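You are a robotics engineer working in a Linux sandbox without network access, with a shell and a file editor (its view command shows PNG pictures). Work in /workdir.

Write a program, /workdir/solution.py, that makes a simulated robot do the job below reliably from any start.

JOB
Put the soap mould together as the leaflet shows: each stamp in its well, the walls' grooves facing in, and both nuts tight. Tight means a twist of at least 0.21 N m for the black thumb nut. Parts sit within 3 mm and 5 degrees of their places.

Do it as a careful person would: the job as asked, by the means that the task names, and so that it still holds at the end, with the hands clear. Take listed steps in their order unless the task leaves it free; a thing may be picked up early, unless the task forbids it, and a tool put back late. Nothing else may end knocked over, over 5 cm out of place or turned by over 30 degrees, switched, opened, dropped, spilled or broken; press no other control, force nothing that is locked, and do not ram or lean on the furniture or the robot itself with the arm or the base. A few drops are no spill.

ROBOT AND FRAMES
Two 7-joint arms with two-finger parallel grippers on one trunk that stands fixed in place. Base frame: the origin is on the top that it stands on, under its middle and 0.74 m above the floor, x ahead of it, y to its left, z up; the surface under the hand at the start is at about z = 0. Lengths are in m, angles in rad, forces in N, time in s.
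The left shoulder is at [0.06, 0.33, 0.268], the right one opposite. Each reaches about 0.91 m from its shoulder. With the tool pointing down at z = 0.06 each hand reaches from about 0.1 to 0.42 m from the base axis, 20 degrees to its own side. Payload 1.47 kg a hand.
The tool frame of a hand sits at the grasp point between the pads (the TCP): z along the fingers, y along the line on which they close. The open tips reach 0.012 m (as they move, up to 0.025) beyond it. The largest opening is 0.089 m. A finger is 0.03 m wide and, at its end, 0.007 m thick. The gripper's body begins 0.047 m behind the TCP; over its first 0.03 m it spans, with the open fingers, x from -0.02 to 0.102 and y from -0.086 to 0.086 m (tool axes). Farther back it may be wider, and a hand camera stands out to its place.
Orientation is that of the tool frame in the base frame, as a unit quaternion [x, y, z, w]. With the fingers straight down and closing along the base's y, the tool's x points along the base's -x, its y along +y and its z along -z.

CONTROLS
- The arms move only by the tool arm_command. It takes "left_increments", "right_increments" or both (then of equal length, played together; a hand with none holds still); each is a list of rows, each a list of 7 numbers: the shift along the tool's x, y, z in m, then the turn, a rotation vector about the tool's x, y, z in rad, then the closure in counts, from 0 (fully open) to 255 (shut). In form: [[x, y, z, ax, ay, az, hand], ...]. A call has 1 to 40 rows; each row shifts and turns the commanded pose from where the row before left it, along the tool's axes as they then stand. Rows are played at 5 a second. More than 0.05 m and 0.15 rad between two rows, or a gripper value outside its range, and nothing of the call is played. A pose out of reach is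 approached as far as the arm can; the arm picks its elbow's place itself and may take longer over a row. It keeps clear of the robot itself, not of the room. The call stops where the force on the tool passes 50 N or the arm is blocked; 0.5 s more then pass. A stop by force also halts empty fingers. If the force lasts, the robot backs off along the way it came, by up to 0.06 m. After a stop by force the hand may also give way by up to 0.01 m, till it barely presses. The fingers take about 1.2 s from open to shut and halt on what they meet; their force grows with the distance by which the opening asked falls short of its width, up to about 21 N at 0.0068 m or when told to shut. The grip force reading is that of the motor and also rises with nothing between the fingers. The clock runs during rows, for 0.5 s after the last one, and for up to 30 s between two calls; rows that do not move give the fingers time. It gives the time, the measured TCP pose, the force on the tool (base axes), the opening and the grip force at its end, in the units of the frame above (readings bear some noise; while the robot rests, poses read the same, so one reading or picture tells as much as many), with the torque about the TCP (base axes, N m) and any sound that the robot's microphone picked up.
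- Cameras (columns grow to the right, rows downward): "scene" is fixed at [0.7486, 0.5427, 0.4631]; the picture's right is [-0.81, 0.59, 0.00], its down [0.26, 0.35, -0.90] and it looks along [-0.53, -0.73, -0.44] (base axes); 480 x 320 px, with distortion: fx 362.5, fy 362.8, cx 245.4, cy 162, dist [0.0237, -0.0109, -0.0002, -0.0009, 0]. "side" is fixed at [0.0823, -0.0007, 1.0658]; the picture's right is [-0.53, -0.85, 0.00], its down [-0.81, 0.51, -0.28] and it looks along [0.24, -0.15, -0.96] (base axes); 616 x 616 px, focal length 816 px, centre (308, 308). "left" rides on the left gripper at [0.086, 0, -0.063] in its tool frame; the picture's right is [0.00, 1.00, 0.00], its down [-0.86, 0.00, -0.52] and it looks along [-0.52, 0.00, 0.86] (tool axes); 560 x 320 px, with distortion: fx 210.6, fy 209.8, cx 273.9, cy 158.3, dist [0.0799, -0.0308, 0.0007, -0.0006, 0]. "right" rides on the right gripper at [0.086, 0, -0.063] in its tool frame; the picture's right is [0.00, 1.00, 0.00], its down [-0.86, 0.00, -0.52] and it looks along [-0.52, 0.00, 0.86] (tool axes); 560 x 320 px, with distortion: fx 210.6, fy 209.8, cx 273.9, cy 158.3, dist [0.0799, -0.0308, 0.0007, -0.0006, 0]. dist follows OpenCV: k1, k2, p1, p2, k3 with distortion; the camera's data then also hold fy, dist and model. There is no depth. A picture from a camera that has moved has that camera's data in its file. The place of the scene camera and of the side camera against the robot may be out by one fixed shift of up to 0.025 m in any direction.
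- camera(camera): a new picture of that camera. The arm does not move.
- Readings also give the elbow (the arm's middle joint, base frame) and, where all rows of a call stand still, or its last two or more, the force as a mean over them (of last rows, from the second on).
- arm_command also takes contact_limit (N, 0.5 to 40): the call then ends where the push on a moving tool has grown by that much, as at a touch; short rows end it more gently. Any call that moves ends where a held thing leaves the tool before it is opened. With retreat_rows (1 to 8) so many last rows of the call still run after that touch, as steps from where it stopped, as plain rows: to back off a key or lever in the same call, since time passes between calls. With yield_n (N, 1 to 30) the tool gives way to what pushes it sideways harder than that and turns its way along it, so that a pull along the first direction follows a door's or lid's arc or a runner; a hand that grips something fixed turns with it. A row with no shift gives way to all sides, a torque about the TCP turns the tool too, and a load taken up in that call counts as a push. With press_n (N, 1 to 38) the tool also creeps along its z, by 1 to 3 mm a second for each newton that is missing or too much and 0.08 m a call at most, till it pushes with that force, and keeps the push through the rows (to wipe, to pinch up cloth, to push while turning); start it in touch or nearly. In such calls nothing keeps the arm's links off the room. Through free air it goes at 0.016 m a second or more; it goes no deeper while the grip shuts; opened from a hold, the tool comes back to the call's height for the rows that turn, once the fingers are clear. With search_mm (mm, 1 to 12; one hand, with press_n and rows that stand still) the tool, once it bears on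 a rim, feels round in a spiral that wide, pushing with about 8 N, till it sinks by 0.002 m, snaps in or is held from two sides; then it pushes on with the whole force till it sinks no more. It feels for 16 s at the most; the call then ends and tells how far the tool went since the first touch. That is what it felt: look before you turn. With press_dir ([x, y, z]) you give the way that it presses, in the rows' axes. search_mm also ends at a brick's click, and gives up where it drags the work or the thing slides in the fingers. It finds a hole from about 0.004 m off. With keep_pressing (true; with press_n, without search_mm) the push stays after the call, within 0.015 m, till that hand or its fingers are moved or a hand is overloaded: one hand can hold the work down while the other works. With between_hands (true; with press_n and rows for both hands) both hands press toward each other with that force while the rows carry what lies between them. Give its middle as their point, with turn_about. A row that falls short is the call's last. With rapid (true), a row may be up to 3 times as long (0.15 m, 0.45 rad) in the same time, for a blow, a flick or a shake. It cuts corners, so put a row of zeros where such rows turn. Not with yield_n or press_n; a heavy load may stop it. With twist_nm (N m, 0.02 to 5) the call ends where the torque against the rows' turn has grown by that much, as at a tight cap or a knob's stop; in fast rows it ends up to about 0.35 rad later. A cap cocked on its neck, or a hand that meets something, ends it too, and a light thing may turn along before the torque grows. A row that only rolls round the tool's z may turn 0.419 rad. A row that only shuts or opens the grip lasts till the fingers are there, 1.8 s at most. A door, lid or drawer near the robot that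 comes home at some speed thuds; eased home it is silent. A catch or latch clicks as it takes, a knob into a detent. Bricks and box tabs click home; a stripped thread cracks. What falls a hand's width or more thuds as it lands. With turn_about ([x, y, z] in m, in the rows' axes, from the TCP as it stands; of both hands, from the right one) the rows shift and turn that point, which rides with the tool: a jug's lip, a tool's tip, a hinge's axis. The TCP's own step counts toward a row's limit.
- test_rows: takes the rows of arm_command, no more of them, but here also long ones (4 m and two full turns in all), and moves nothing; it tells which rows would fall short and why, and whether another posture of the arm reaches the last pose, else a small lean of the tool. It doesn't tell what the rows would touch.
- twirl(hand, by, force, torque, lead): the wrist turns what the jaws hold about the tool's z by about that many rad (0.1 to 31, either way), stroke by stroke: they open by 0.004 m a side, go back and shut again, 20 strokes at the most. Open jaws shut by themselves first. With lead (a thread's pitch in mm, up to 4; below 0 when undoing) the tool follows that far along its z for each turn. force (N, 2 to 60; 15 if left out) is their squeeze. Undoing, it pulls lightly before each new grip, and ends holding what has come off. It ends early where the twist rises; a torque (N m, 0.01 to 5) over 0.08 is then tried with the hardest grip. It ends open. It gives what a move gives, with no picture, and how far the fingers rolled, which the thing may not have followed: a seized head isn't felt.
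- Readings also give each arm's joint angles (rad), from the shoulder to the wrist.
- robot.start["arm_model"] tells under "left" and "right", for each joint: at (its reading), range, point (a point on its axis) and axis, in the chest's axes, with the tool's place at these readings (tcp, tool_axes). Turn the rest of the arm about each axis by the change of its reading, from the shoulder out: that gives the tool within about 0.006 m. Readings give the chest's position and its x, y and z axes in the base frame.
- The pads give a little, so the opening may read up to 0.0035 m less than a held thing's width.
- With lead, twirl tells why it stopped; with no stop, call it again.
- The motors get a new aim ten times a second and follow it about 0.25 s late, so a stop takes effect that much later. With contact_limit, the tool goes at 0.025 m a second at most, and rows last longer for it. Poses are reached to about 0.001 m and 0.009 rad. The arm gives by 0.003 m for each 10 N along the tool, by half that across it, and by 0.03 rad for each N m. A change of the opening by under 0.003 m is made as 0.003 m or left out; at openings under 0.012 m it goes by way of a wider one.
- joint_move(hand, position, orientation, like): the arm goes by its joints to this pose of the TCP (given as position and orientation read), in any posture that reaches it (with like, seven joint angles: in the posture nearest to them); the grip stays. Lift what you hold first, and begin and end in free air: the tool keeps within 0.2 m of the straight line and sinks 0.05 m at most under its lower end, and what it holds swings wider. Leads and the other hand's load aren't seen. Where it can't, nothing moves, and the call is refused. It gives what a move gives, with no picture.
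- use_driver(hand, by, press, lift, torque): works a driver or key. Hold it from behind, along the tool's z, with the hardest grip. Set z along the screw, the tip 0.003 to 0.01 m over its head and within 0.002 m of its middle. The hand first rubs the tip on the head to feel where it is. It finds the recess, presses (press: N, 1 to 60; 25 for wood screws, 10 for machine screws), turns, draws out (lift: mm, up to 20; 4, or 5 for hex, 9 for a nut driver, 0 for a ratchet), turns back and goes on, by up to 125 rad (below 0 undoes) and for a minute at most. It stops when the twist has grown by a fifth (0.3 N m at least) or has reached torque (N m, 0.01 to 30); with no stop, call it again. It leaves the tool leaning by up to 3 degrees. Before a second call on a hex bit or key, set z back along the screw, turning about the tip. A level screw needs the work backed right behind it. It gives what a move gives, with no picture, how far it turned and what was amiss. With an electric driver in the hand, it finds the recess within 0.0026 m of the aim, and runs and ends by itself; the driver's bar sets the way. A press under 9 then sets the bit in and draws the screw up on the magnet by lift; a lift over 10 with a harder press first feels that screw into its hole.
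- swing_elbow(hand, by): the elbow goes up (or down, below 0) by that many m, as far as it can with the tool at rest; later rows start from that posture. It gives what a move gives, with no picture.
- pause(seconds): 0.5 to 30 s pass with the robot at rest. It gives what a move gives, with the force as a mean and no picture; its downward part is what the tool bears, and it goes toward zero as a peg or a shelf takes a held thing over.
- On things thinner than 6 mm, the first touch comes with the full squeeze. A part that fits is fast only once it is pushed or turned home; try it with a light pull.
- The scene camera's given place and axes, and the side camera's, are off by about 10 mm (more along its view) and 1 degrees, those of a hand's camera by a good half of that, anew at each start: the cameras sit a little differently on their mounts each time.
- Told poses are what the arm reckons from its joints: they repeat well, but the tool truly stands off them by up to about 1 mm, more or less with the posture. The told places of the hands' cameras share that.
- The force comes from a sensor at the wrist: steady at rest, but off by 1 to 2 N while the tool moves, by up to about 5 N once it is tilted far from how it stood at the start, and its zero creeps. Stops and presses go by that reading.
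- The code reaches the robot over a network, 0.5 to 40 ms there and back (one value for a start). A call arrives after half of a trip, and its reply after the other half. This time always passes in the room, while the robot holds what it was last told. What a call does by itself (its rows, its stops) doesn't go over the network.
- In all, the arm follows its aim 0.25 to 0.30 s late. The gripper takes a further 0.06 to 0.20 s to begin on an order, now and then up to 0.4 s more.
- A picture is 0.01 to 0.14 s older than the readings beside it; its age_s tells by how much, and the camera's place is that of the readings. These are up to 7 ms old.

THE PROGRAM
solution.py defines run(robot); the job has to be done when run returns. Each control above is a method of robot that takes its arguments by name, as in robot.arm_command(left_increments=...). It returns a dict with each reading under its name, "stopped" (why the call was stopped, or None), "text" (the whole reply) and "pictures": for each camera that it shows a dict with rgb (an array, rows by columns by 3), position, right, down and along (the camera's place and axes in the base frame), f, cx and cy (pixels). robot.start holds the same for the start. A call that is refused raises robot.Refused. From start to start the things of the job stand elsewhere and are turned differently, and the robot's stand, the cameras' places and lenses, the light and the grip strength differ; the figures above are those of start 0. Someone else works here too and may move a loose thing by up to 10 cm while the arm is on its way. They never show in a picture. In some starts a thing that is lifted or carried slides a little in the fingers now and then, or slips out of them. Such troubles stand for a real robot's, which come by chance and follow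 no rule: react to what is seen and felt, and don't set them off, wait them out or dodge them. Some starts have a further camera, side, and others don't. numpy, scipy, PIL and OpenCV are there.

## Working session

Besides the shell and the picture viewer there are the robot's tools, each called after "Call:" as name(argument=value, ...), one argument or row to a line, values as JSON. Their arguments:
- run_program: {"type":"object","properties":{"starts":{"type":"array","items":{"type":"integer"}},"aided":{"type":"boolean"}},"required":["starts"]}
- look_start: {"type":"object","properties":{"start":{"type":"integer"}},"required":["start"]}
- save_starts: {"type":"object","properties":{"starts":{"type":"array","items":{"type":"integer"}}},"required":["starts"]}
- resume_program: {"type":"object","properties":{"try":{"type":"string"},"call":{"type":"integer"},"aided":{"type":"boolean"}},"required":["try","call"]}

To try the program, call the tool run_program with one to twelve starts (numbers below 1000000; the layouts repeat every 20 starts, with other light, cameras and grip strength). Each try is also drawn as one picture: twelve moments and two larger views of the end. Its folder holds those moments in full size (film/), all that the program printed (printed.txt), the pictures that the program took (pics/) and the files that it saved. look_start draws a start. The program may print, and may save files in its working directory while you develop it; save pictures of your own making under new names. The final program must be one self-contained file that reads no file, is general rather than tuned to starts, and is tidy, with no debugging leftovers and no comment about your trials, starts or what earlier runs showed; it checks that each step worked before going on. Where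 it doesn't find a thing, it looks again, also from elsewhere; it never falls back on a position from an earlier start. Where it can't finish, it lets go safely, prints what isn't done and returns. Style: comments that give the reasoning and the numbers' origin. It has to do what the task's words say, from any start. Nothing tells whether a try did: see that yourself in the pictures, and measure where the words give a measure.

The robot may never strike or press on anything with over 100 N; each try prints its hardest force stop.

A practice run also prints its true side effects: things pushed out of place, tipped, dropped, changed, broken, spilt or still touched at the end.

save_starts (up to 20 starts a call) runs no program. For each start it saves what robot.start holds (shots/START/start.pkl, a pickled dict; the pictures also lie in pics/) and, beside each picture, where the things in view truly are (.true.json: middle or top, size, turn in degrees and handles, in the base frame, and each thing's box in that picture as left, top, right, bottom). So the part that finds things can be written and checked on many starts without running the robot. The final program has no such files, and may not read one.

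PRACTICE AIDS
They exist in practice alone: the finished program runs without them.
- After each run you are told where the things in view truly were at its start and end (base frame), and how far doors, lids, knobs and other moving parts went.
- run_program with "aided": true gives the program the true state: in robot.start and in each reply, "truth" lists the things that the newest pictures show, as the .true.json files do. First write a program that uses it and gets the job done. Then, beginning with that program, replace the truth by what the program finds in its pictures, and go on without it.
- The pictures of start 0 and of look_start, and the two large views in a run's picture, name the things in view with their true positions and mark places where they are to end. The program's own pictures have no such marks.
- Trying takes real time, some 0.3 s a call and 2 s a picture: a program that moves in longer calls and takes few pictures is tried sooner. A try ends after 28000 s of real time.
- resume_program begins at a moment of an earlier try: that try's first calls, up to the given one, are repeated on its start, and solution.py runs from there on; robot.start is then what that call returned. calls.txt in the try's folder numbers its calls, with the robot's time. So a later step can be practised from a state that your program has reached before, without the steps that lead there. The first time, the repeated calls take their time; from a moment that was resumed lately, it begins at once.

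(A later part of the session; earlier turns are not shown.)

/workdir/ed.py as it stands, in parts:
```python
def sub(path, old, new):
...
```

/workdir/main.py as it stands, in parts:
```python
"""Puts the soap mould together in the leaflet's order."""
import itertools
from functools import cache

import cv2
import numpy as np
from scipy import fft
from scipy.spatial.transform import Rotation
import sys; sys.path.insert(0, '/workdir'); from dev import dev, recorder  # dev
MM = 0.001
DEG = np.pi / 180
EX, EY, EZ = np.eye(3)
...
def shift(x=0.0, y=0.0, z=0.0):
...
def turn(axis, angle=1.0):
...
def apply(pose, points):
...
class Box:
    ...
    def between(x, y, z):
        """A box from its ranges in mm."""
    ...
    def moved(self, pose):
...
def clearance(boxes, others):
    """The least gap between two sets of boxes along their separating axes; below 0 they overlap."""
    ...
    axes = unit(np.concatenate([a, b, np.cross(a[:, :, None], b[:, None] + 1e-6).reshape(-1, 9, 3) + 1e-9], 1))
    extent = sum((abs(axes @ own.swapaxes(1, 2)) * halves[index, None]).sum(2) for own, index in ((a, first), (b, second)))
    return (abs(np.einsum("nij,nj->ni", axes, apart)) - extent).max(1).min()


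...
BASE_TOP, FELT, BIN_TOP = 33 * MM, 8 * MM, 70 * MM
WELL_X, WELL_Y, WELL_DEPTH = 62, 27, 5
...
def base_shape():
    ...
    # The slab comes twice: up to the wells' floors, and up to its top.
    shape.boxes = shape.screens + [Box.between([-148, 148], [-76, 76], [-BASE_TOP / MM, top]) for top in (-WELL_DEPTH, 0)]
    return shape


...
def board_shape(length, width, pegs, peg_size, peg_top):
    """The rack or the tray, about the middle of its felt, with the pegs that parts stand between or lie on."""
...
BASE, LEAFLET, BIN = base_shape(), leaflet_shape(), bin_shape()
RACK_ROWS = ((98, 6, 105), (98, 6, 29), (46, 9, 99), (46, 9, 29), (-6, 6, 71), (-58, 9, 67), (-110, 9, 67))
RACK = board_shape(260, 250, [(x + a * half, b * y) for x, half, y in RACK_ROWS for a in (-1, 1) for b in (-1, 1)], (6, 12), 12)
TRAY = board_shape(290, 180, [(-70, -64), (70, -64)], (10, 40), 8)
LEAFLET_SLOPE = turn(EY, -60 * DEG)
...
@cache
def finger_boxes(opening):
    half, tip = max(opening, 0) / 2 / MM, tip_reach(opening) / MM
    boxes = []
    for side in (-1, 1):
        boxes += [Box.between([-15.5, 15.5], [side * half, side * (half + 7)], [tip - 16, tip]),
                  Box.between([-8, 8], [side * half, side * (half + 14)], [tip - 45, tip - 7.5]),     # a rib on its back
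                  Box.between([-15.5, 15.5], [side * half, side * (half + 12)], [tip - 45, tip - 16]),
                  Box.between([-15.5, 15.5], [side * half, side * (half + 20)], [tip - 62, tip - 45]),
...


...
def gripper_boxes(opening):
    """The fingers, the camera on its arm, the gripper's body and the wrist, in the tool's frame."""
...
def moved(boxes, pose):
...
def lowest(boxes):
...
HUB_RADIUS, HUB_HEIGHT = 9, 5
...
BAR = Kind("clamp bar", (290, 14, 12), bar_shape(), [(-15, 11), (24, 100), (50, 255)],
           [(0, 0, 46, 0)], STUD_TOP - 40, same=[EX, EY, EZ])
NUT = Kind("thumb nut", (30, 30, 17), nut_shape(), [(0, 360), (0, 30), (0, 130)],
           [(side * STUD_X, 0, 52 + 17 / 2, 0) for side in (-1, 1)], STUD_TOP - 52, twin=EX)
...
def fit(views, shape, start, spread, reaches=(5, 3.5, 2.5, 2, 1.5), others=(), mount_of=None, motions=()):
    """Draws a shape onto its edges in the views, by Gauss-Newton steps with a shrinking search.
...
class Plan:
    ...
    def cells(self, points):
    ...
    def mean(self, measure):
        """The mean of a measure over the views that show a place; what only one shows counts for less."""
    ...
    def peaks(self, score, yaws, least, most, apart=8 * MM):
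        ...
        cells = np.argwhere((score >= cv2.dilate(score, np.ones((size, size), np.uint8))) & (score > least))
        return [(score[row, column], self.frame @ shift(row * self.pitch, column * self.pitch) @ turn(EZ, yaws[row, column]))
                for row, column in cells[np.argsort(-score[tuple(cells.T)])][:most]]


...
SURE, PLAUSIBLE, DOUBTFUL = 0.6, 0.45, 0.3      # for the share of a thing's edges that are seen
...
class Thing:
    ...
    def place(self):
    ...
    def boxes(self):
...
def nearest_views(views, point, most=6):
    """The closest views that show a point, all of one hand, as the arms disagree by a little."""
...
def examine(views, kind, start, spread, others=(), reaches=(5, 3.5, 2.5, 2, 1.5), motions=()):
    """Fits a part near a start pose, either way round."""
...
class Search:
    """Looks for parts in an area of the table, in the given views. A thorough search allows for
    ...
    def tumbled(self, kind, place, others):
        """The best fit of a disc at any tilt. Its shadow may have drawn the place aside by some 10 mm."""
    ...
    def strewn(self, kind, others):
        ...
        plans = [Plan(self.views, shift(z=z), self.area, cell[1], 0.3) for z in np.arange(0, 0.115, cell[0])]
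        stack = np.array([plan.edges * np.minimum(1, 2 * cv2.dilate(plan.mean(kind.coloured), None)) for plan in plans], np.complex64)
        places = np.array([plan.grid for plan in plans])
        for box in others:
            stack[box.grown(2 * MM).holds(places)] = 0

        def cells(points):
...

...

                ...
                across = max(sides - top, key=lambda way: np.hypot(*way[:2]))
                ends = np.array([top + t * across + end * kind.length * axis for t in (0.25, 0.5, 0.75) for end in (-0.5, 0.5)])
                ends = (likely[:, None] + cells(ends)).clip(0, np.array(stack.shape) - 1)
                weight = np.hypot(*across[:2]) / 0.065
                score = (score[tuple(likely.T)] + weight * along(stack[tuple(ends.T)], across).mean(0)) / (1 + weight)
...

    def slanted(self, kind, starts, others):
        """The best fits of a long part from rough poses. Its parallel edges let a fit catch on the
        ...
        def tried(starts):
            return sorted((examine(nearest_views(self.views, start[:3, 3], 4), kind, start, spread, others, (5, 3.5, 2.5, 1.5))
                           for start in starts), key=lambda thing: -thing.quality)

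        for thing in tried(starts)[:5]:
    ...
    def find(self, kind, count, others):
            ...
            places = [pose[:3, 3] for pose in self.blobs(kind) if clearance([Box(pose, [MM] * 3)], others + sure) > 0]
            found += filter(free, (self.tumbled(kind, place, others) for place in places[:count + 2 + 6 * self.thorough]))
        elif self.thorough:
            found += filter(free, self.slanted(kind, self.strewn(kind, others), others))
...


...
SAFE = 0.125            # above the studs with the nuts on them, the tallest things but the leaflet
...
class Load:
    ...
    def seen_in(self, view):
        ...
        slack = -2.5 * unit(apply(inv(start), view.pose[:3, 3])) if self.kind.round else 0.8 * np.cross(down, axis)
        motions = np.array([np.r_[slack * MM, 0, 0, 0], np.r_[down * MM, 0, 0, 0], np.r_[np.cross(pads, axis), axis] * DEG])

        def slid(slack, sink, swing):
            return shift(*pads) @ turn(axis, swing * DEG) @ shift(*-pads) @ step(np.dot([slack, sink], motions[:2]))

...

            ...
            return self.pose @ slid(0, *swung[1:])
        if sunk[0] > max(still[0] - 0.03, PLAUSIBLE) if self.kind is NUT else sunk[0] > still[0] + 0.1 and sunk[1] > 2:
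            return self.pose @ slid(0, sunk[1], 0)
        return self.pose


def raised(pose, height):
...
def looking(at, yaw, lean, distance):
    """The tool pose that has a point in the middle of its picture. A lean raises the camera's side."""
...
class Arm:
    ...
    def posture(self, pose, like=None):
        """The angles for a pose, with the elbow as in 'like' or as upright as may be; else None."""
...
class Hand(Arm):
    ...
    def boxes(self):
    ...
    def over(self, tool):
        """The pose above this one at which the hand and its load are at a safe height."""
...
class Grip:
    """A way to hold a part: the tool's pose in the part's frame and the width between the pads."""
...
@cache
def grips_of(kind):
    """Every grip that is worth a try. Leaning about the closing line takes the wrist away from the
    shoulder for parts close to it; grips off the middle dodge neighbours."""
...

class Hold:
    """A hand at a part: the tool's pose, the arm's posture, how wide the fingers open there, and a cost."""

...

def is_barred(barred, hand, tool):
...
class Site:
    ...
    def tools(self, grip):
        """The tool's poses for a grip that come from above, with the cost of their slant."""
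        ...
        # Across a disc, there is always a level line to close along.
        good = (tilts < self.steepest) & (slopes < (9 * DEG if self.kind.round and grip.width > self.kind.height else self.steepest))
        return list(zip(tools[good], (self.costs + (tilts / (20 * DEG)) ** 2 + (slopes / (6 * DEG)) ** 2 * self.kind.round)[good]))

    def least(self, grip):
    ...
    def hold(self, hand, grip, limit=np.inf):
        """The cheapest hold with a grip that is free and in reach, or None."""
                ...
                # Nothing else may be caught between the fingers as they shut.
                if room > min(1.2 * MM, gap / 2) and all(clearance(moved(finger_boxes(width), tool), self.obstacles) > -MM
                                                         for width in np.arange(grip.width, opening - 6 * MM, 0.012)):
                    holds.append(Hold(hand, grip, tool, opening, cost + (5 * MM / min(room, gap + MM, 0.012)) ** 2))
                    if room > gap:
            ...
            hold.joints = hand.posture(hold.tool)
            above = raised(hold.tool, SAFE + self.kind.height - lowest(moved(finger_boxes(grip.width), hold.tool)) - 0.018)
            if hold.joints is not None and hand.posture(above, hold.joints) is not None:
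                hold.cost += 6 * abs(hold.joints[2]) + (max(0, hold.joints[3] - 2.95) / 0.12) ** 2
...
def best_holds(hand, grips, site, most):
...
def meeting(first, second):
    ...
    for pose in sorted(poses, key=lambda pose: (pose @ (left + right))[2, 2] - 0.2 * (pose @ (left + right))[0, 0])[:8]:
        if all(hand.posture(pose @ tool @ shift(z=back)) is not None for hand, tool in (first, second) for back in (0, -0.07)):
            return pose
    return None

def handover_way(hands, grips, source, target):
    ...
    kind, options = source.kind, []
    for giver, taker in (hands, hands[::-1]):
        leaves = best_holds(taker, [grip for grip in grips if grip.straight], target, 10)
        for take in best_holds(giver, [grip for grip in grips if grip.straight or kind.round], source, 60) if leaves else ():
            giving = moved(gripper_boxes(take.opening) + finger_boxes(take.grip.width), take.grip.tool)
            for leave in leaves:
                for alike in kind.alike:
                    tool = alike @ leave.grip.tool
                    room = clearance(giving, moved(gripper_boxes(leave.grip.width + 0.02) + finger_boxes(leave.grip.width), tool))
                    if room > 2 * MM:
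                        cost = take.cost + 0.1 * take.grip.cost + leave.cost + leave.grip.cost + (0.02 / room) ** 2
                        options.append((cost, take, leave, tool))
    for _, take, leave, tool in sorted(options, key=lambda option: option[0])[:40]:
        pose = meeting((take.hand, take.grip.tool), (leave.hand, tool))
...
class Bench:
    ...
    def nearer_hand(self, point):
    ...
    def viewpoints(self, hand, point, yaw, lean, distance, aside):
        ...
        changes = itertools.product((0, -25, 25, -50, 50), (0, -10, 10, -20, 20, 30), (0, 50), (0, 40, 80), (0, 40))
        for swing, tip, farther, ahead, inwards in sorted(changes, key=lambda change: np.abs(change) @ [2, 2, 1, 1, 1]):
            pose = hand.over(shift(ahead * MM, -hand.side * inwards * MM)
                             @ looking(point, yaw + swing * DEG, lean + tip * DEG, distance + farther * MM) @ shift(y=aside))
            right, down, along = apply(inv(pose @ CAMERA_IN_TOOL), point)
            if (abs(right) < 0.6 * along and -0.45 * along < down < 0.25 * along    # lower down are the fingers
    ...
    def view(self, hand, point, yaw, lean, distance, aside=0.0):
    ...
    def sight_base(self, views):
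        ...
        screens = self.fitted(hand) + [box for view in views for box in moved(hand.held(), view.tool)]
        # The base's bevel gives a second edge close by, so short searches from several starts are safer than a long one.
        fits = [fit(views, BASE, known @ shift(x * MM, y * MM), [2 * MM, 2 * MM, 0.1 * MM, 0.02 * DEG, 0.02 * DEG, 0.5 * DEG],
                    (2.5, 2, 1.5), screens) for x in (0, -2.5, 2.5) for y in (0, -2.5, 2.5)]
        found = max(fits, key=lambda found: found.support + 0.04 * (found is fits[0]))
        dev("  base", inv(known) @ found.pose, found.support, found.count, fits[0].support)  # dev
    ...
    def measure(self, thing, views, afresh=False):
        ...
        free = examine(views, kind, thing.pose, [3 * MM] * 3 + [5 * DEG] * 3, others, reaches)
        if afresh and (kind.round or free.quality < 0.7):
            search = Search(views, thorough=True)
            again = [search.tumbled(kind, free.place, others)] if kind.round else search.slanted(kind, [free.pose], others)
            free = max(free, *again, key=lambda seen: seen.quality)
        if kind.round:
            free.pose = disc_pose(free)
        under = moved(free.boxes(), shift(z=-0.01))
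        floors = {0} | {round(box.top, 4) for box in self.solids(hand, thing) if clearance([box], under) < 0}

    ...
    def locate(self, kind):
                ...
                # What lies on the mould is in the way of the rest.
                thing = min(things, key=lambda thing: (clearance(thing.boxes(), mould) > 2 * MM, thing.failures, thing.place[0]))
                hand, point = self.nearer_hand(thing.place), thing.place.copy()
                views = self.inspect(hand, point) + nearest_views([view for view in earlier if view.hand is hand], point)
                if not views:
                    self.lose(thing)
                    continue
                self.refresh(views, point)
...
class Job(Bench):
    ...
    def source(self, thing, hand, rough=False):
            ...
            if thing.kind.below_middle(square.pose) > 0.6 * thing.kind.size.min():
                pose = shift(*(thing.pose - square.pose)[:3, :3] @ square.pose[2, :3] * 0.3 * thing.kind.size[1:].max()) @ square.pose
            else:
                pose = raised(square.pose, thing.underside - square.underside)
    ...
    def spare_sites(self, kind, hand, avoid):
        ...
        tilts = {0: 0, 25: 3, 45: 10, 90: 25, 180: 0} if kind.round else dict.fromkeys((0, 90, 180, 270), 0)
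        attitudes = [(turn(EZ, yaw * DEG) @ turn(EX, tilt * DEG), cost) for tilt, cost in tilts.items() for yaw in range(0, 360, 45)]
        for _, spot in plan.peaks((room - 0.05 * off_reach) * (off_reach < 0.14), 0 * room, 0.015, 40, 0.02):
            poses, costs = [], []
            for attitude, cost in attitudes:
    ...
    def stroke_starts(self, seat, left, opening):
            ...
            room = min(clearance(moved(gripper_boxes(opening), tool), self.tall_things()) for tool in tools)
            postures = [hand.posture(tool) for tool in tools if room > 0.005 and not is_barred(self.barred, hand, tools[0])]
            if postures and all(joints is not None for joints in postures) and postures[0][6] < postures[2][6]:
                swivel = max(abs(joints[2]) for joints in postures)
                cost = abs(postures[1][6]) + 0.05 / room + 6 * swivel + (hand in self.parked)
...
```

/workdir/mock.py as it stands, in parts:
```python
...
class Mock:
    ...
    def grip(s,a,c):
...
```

```bash
cd /workdir; export OMP_NUM_THREADS=1 OPENBLAS_NUM_THREADS=1; cp main.py main_before.py; cat > e1.py <<'E'
from ed import *
sub('10_head.py','''"""Puts the soap mould together in the leaflet's order."""
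''','''"""Puts the soap mould together in the leaflet's order.

The hands photograph the table and calibrate their cameras on the mould's base. Parts are found by
fitting the edges of their known shapes to the pictures. Each part is then looked at closely, taken
with a grip that is free both where it lies and where it belongs, felt into its seat, and looked at
again. A step that does not work out raises a Mishap, after which the part is looked for anew.
"""
''')
sub('15_shapes.py','''    extent = sum((abs(axes @ own.swapaxes(1, 2)) * halves[index, None]).sum(2) for own, index in ((a, first), (b, second)))
''','''    extent = sum((abs(axes @ own.swapaxes(1, 2)) * halves[index, None]).sum(2)
                 for own, index in ((a, first), (b, second)))
''')
sub('15_shapes.py','''    shape.boxes = shape.screens + [Box.between([-148, 148], [-76, 76], [-BASE_TOP / MM, top]) for top in (-WELL_DEPTH, 0)]
''','''    slabs = [Box.between([-148, 148], [-76, 76], [-BASE_TOP / MM, top]) for top in (-WELL_DEPTH, 0)]
    shape.boxes = shape.screens + slabs
''')
sub('15_shapes.py','''RACK_ROWS = ((98, 6, 105), (98, 6, 29), (46, 9, 99), (46, 9, 29), (-6, 6, 71), (-58, 9, 67), (-110, 9, 67))
RACK = board_shape(260, 250, [(x + a * half, b * y) for x, half, y in RACK_ROWS for a in (-1, 1) for b in (-1, 1)], (6, 12), 12)
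''','''# The rack's pegs come in fours: the x of a slot, half the pegs' spacing across it, and their y.
RACK_ROWS = ((98, 6, 105), (98, 6, 29), (46, 9, 99), (46, 9, 29), (-6, 6, 71), (-58, 9, 67), (-110, 9, 67))
RACK_PEGS = [(x + a * half, b * y) for x, half, y in RACK_ROWS for a in (-1, 1) for b in (-1, 1)]
RACK = board_shape(260, 250, RACK_PEGS, (6, 12), 12)
''')
sub('15_shapes.py','''def finger_boxes(opening):
''','''def finger_boxes(opening):
    """Each finger as its tip, the rib on its back, its shank, its joint and its links, in the tool's frame."""
''')
sub('15_shapes.py',''',     # a rib on its back
''',''',
''')
sub('20_view.py','''        return [(score[row, column], self.frame @ shift(row * self.pitch, column * self.pitch) @ turn(EZ, yaws[row, column]))
                for row, column in cells[np.argsort(-score[tuple(cells.T)])][:most]]
''','''        return [(score[tuple(cell)], self.frame @ shift(*cell * self.pitch) @ turn(EZ, yaws[tuple(cell)]))
                for cell in cells[np.argsort(-score[tuple(cells.T)])][:most]]
''')
sub('30_find.py','''        stack = np.array([plan.edges * np.minimum(1, 2 * cv2.dilate(plan.mean(kind.coloured), None)) for plan in plans], np.complex64)
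''','''        stack = np.array([plan.edges * np.minimum(1, 2 * cv2.dilate(plan.mean(kind.coloured), None))
                          for plan in plans], np.complex64)
''')
sub('30_find.py','''                ends = np.array([top + t * across + end * kind.length * axis for t in (0.25, 0.5, 0.75) for end in (-0.5, 0.5)])
''','''                ends = np.array([top + t * across + end * kind.length * axis
                                 for t in (0.25, 0.5, 0.75) for end in (-0.5, 0.5)])
''')
sub('30_find.py','''            return sorted((examine(nearest_views(self.views, start[:3, 3], 4), kind, start, spread, others, (5, 3.5, 2.5, 1.5))
                           for start in starts), key=lambda thing: -thing.quality)
''','''            things = [examine(nearest_views(self.views, start[:3, 3], 4), kind, start, spread, others,
                              (5, 3.5, 2.5, 1.5)) for start in starts]
            return sorted(things, key=lambda thing: -thing.quality)
''')
sub('30_find.py','''            found += filter(free, (self.tumbled(kind, place, others) for place in places[:count + 2 + 6 * self.thorough]))
''','''            most = count + (8 if self.thorough else 2)
            found += filter(free, (self.tumbled(kind, place, others) for place in places[:most]))
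''')
sub('50_hand.py','''        motions = np.array([np.r_[slack * MM, 0, 0, 0], np.r_[down * MM, 0, 0, 0], np.r_[np.cross(pads, axis), axis] * DEG])
''','''        motions = np.array([np.r_[slack * MM, 0, 0, 0], np.r_[down * MM, 0, 0, 0],
                            np.r_[np.cross(pads, axis), axis] * DEG])
''')
sub('50_hand.py','''        if sunk[0] > max(still[0] - 0.03, PLAUSIBLE) if self.kind is NUT else sunk[0] > still[0] + 0.1 and sunk[1] > 2:
            return self.pose @ slid(0, sunk[1], 0)
        return self.pose
''','''        # For a nut a small difference matters, and the touch on its stud will tell what to make of it.
        if self.kind is NUT:
            differs = sunk[0] > max(still[0] - 0.03, PLAUSIBLE)
        else:
            differs = sunk[0] > still[0] + 0.1 and sunk[1] > 2
        return self.pose @ slid(0, sunk[1], 0) if differs else self.pose
''')
between('55_grips.py','@cache\ndef grips_of','class Hold:','''DOWN = turn(EX, np.pi)


def disc_grips(kind):
    """Grips across a disc from either face, the deepest first, and grips by its faces."""
    # A stamp stands 9.5 mm out of its well, and the tips have to stay above the base.
    upper, lower = ((13, 9, 6), (14, 11)) if kind is NUT else ((8, 6, 4.5), (8, 6, 4.5))
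    for face, depths in ((DOWN, upper), (np.eye(4), lower)):
        for lean in np.array([0, 12, -12, 24, -24, 36, -36, 50, -50, 70, -70, 90]) * DEG:
            on_edge = abs(lean) > 60 * DEG
            for rank, depth in enumerate(depths):
                past = (depth * MM - kind.height / 2) * np.cos(lean) + on_edge * (6 - 1.5 * rank) * MM
                # Sideways, the low corner of a leaning finger comes nearer to the middle. A disc on its
                # edge may stand against something, which the fingers have to stay in front of.
                for aside in {0, 8 * np.sign(lean), 12 * on_edge, -12 * on_edge}:
                    yield Grip(face @ turn(EY, lean) @ shift(aside * MM, 0, past), kind.width,
                               rank ** 2 + abs(lean) + abs(aside) / 25, lean == 0)
    if kind is NUT:     # held by its hub, it leaves the wheel free for the other hand
        yield Grip(shift(z=(HUB_HEIGHT - 0.8) * MM - kind.height / 2), 2 * HUB_RADIUS * MM, 1, True)
    for (rank, depth), aside in itertools.product(enumerate((20, 12, 6)), (0, 10, -10, 17, -17)):
        yield Grip(turn(EX, np.pi / 2) @ shift(aside * MM, 0, kind.width / 2 - depth * MM) @ DOWN, kind.height,
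                   1 + rank ** 2 + (aside / 8) ** 2, False)


def long_grips(kind):
    """Grips on each side of a wall, divider or bar. Grips off the middle dodge neighbours."""
    end = kind.length / 2 - 10 * MM
    offsets = [x for x in np.array([0, 14, 27, 40, 55]) * MM if x < end - 5 * MM]
    if kind is not BAR:     # its eyes are wider than the rest
        offsets += [end, end + 12 * MM]
    offsets = {side * x for x in offsets for side in (-1, 1)}
    leans = np.array([0, 10, -10, 20, -20, 30, -30]) * DEG
    for quarter in range(4):
        width, height = (kind.height, kind.width) if quarter % 2 else (kind.width, kind.height)
        # The shallowest grip keeps the fingers' ribs out of a narrow gap.
        depths = sorted({min(depth * MM, height - 1.2 * MM) for depth in (18, 13, 7)}, reverse=True)
        for (rank, depth), offset, lean, yaw in itertools.product(enumerate(depths), offsets, leans, (0, np.pi)):
            tips = turn(EX, quarter * np.pi / 2) @ shift(offset, 0, height / 2 - depth) @ turn(EZ, yaw)
            cost = 1.5 * rank ** 2 + (offset / 0.03) ** 2 + abs(lean) + 15 * (abs(offset) > end)
            yield Grip(tips @ DOWN @ turn(EY, lean), width, cost, lean == 0)


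@cache
def grips_of(kind):
    """Every grip that is worth a try. Leaning about the closing line takes the wrist away from the
    shoulder for parts close to it."""
    return list(disc_grips(kind) if kind.round else long_grips(kind))


''')
sub('55_grips.py','''        good = (tilts < self.steepest) & (slopes < (9 * DEG if self.kind.round and grip.width > self.kind.height else self.steepest))
        return list(zip(tools[good], (self.costs + (tilts / (20 * DEG)) ** 2 + (slopes / (6 * DEG)) ** 2 * self.kind.round)[good]))
''','''        across = self.kind.round and grip.width > self.kind.height
        good = (tilts < self.steepest) & (slopes < (9 * DEG if across else self.steepest))
        costs = self.costs + (tilts / (20 * DEG)) ** 2 + (slopes / (6 * DEG)) ** 2 * self.kind.round
        return list(zip(tools[good], costs[good]))
''')
sub('55_grips.py','''                if room > min(1.2 * MM, gap / 2) and all(clearance(moved(finger_boxes(width), tool), self.obstacles) > -MM
                                                         for width in np.arange(grip.width, opening - 6 * MM, 0.012)):
''','''                shutting = (moved(finger_boxes(width), tool) for width in np.arange(grip.width, opening - 6 * MM, 0.012))
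                if room > min(1.2 * MM, gap / 2) and all(clearance(boxes, self.obstacles) > -MM for boxes in shutting):
''')
sub('55_grips.py','''            above = raised(hold.tool, SAFE + self.kind.height - lowest(moved(finger_boxes(grip.width), hold.tool)) - 0.018)
''','''            # The arm also has to get above it, with the part hanging out of its 18 mm deep grip.
            tips = lowest(moved(finger_boxes(grip.width), hold.tool))
            above = raised(hold.tool, SAFE + self.kind.height - tips - 0.018)
''')
sub('55_grips.py','''        if all(hand.posture(pose @ tool @ shift(z=back)) is not None for hand, tool in (first, second) for back in (0, -0.07)):
''','''        if all(hand.posture(pose @ tool @ shift(z=back)) is not None
               for hand, tool in (first, second) for back in (0, -0.07)):
''')
sub('55_grips.py','''    for giver, taker in (hands, hands[::-1]):
        leaves = best_holds(taker, [grip for grip in grips if grip.straight], target, 10)
        for take in best_holds(giver, [grip for grip in grips if grip.straight or kind.round], source, 60) if leaves else ():
''','''    straight = [grip for grip in grips if grip.straight]
    for giver, taker in (hands, hands[::-1]):
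        leaves = best_holds(taker, straight, target, 10)
        for take in best_holds(giver, grips if kind.round else straight, source, 60) if leaves else ():
''')
sub('55_grips.py','''            for leave in leaves:
                for alike in kind.alike:
                    tool = alike @ leave.grip.tool
                    room = clearance(giving, moved(gripper_boxes(leave.grip.width + 0.02) + finger_boxes(leave.grip.width), tool))
                    if room > 2 * MM:
                        cost = take.cost + 0.1 * take.grip.cost + leave.cost + leave.grip.cost + (0.02 / room) ** 2
                        options.append((cost, take, leave, tool))
''','''            for leave, alike in itertools.product(leaves, kind.alike):
                tool, width = alike @ leave.grip.tool, leave.grip.width
                room = clearance(giving, moved(gripper_boxes(width + 0.02) + finger_boxes(width), tool))
                if room > 2 * MM:
                    cost = take.cost + 0.1 * take.grip.cost + leave.cost + leave.grip.cost + (0.02 / room) ** 2
                    options.append((cost, take, leave, tool))
''')
sub('60_job.py','''        for swing, tip, farther, ahead, inwards in sorted(changes, key=lambda change: np.abs(change) @ [2, 2, 1, 1, 1]):
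            pose = hand.over(shift(ahead * MM, -hand.side * inwards * MM)
                             @ looking(point, yaw + swing * DEG, lean + tip * DEG, distance + farther * MM) @ shift(y=aside))
''','''        for swing, tip, farther, ahead, inwards in sorted(changes, key=lambda change: np.abs(change) @ [2, 2, 1, 1, 1]):
            pose = looking(point, yaw + swing * DEG, lean + tip * DEG, distance + farther * MM)
            pose = hand.over(shift(ahead * MM, -hand.side * inwards * MM) @ pose @ shift(y=aside))
''')
sub('60_job.py','''        # The base's bevel gives a second edge close by, so short searches from several starts are safer than a long one.
        fits = [fit(views, BASE, known @ shift(x * MM, y * MM), [2 * MM, 2 * MM, 0.1 * MM, 0.02 * DEG, 0.02 * DEG, 0.5 * DEG],
                    (2.5, 2, 1.5), screens) for x in (0, -2.5, 2.5) for y in (0, -2.5, 2.5)]
''','''        # The base's bevel gives a second edge close by, so short searches from several starts are safest.
        spread = [2 * MM, 2 * MM, 0.1 * MM, 0.02 * DEG, 0.02 * DEG, 0.5 * DEG]
        fits = [fit(views, BASE, known @ shift(x * MM, y * MM), spread, (2.5, 2, 1.5), screens)
                for x in (0, -2.5, 2.5) for y in (0, -2.5, 2.5)]
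''')
sub('60_job.py','''        if afresh and (kind.round or free.quality < 0.7):
            search = Search(views, thorough=True)
            again = [search.tumbled(kind, free.place, others)] if kind.round else search.slanted(kind, [free.pose], others)
            free = max(free, *again, key=lambda seen: seen.quality)
        if kind.round:
''','''        search = Search(views, thorough=True)
        if afresh and kind.round:
            free = max(free, search.tumbled(kind, free.place, others), key=lambda seen: seen.quality)
        elif afresh and free.quality < 0.7:
            free = max(free, *search.slanted(kind, [free.pose], others), key=lambda seen: seen.quality)
        if kind.round:
''')
sub('60_job.py','''                thing = min(things, key=lambda thing: (clearance(thing.boxes(), mould) > 2 * MM, thing.failures, thing.place[0]))
                hand, point = self.nearer_hand(thing.place), thing.place.copy()
                views = self.inspect(hand, point) + nearest_views([view for view in earlier if view.hand is hand], point)
''','''                thing = min(things, key=lambda thing: (clearance(thing.boxes(), mould) > 2 * MM,
                                                       thing.failures, thing.place[0]))
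                hand, point = self.nearer_hand(thing.place), thing.place.copy()
                views = self.inspect(hand, point)
                views += nearest_views([view for view in earlier if view.hand is hand], point)
''')
sub('60_job.py','''                pose = shift(*(thing.pose - square.pose)[:3, :3] @ square.pose[2, :3] * 0.3 * thing.kind.size[1:].max()) @ square.pose
''','''                top = square.pose[2, :3] * 0.3 * thing.kind.size[1:].max()
                pose = shift(*apply(thing.pose, top) - apply(square.pose, top)) @ square.pose
''')
sub('60_job.py','''        attitudes = [(turn(EZ, yaw * DEG) @ turn(EX, tilt * DEG), cost) for tilt, cost in tilts.items() for yaw in range(0, 360, 45)]
''','''        attitudes = [(turn(EZ, yaw * DEG) @ turn(EX, tilt * DEG), cost)
                     for tilt, cost in tilts.items() for yaw in range(0, 360, 45)]
''')
sub('60_job.py','''            postures = [hand.posture(tool) for tool in tools if room > 0.005 and not is_barred(self.barred, hand, tools[0])]
            if postures and all(joints is not None for joints in postures) and postures[0][6] < postures[2][6]:
''','''            if room <= 0.005 or is_barred(self.barred, hand, tools[0]):
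                continue
            postures = [hand.posture(tool) for tool in tools]
            if all(joints is not None for joints in postures) and postures[0][6] < postures[2][6]:
''')
E
python e1.py; sh build.sh; for f in src/*.py; do awk -v f=$f 'length>120 && !/# dev$/{print f":"FNR": "$0}' $f; done
cat > t47.py <<'E'
import main,main_before as B,numpy as np
for k,b in zip(main.KINDS,B.KINDS):
    key=lambda g:tuple(np.round(g.tool,5).ravel()+0.0)+(round(g.width,5),round(g.cost,4),bool(g.straight))
    a,c=[key(g) for g in main.grips_of(k)],[key(g) for g in B.grips_of(b)]
    print(k.name,len(a),len(c),len(set(a)-set(c)),len(set(c)-set(a)),a==c)
E
python t47.py; cat mock.py | head -60
```

```text
src/55_grips.py:117:                 shutting = (moved(finger_boxes(width), tool) for width in np.arange(grip.width, opening - 6 * MM, 0.012))
lavender stamp 189 165 48 24 False
pine stamp 189 165 48 24 False
honey stamp 189 165 48 24 False
long wall 1820 1820 0 0 True
short wall 1260 1260 0 0 True
long divider 1456 1456 0 0 True
cross divider 1232 1232 0 0 True
clamp bar 1008 1008 0 0 True
thumb nut 161 143 36 18 False
# Kinematic mock of the robot with perfect vision: exercises the planner and the job's logic.
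import main, pickle, sys, time
from main import *
from truth import truth
import dev
np.set_printoptions(suppress=True,precision=2,linewidth=170)
class Body:
    def __init__(s,kind,pose): s.kind,s.pose,s.held,s.seat=kind,pose,{},None
def layout(n):
    T=truth(n); b=[t for t in T if 'base' in t['name']][0]
    B=shift(*b['centre'][:2],BASE_TOP)@turn(EZ,b['yaw']*DEG); B=B@turn(EZ,np.pi*(B[1,0]>0))
    ld=[t for t in T if 'long div' in t['name']][0]['centre']
    L=shift((0.51 if ld[0]>0.31 else 0.46)+0.074,round((ld[1]-0.3)/0.05)*0.05-0.005,0.134)@LEAFLET_SLOPE
    out=[]
    for t in T:
        k=NUT if 'nut' in t['name'] else next((k for k in KINDS if k.name==t['name']),None)
        if k:
            p=shift(*t['centre'])@turn(EZ,t['yaw']*DEG)
            if t['tilt']:
                if k.round: p=shift(*t['centre'])@turn(EZ,np.pi/2*(t['centre'][0]>0.49))@turn(EX,t['tilt']*DEG*(-1 if k is NUT else 1))
                else: p=p@turn(EX if t['tilt']>10 else EY,t['tilt']*DEG)
            elif k.round: p=shift(*t['centre'])
            out.append(Body(k,p))
    if sum(b.kind is NUT for b in out)<2:
        nut=[b for b in out if b.kind is NUT][0]; boxes=[x for b in out for x in moved(b.kind.shape.boxes,b.pose)]+moved(BASE.boxes,B)
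        for a in range(0,360,30):
            p=shift(*nut.pose[:2,3]+0.06*np.array([np.cos(a*DEG),np.sin(a*DEG)]),0.0085)
            if clearance(moved(NUT.shape.boxes,p),boxes)>0.015: break
        out.append(Body(NUT,p))
    return B,L,out
class Mock:
    class Refused(Exception): pass
    def __init__(s,n):
        s.start=pickle.load(open(f'/workdir/shots/{n}/start.pkl','rb')); s.B,s.L,s.bodies=layout(n); s.H={}
        x,y=s.L[0,3]-0.584,s.L[1,3]+0.105; s.fix={RACK:shift(0.34+x,0.195+y,FELT),TRAY:shift(0.35+x,-0.382+y,FELT),BIN:shift(0.31+x,0.42+y,BIN_TOP)}
        for name in ('left','right'):
            a=Arm(s.start,name); a.pose=shift(*s.start[name+'_position']); a.pose[:3,:3]=Rotation.from_quat(s.start[name+'_orientation']).as_matrix()
            a.q=np.array(s.start[name+'_joint angles']); a.open=0.0889; s.H[name]=a; a.name=name
        s.hook=None; s.notes=[]
    def reply(s,stopped=None,**kw):
        r=dict(stopped=stopped,text=str(stopped),t=0,pictures={},**kw)
        for n,a in s.H.items():
            r.update({n+'_position':a.pose[:3,3].tolist(),n+'_orientation':Rotation.from_matrix(a.pose[:3,:3]).as_quat().tolist(),n+'_joint angles':a.q.tolist(),n+'_opening':a.open,n+'_ft_force':[0,0,0],n+'_wrist_torque':[0,0,0]})
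        return r
    def put(s,a,pose):
        a.pose=pose
        for b in s.bodies:
            if a.name in b.held: b.pose=pose@b.held[a.name]
    def floor(s,b):
        loc=inv(s.B)@b.pose
        for seat in b.kind.seats:
            if np.linalg.norm((loc-seat)[:2,3])<0.003 and abs(loc[2,2])>0.99: return BASE_TOP+seat[2,3]+NUT.entry*(b.kind is NUT and not b.seat)
        felt=any((abs((inv(s.fix[f])@b.pose)[:2,3])<f.boxes[0].half[:2]).all() for f in (RACK,TRAY))
        return b.kind.below_middle(b.pose)+(BASE_TOP if (abs(loc[:2,3])<[.148,.076]).all() else FELT*felt)
    def grip(s,a,c):
        w=np.interp(-c,-np.array(COUNTS),OPENINGS) if False else np.interp(c,COUNTS[::-1],OPENINGS[::-1])
        for b in s.bodies:
            if a.name in b.held:
                if w>a.open+1e-3:
                    del b.held[a.name]
```

```bash
cd /workdir && ls && wc -l src/* && sed -n 110,122p src/55_grips.py && cat build.sh
```

```text
__pycache__
a.txt
an.py
b.txt
ba0.py
ba1.py
build.sh
cal0_left.npy
col.pkl
col.py
col2.py
dev.py
ds.py
e1.py
ed.py
exp1.py
exp2.json
exp2.py
final.py
final_022.py
geo.py
geo0.pkl
he.py
lg.py
lib0.py
lr.py
m2.py
main.py
main_before.py
mock.py
mont.py
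mot.py
mot2.py
mount0.pkl
off.py
orth0.py
orth1.py
pics
prof.py
replay.txt
rl.py
runs
sh.py
shots
solution.py
src
src_019
src_020
src_021
src_022
src_024
st.py
start0
survey_exp.py
sv.py
syn.py
t1.py
t10.py
t11.py
t12.py
t13.py
t14.py
t15.py
t16.py
t17.py
t18.py
t19.py
t2.py
t20.py
t21.py
t22.py
t23.py
t24.py
t25.py
t26.py
t27.py
t28.py
t29.py
t3.py
t30.py
t31.py
t32.py
t4.py
t40.py
t41.py
t42.py
t43.py
t44.py
t45.py
t46.py
t47.py
t5.py
t6.py
t7.py
t8.py
t9.py
tri.py
truth.py
v
vlib.py
    79 src/10_head.py
   206 src/15_shapes.py
   127 src/16_parts.py
   212 src/20_view.py
   352 src/30_find.py
   304 src/50_hand.py
   190 src/55_grips.py
   732 src/60_job.py
  2202 total
            cost += (hand.wrist_turn(tool) / 2.4) ** 4
            # Things that are not looked for, as the bin, are up to 0.07 high.
            cost += (max(0, 0.075 - lowest([CAMERA_BOX.moved(tool)])) / 0.02) ** 2
            for gap in self.gaps:
                opening = max(grip.width + 2 * gap, 0.0135)   # narrower openings are reached by way of a wider one
                room = clearance(moved(gripper_boxes(opening), tool), self.obstacles + self.askew)
                # Nothing else may be caught between the fingers as they shut.
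                shutting = (moved(finger_boxes(width), tool) for width in np.arange(grip.width, opening - 6 * MM, 0.012))
                if room > min(1.2 * MM, gap / 2) and all(clearance(boxes, self.obstacles) > -MM for boxes in shutting):
                    holds.append(Hold(hand, grip, tool, opening, cost + (5 * MM / min(room, gap + MM, 0.012)) ** 2))
                    if room > gap:
                        break
        for hold in sorted((hold for hold in holds if hold.cost < limit), key=lambda hold: hold.cost):
cd /workdir; cat src/*.py > main.py; grep -v '# dev$' main.py > final.py
```

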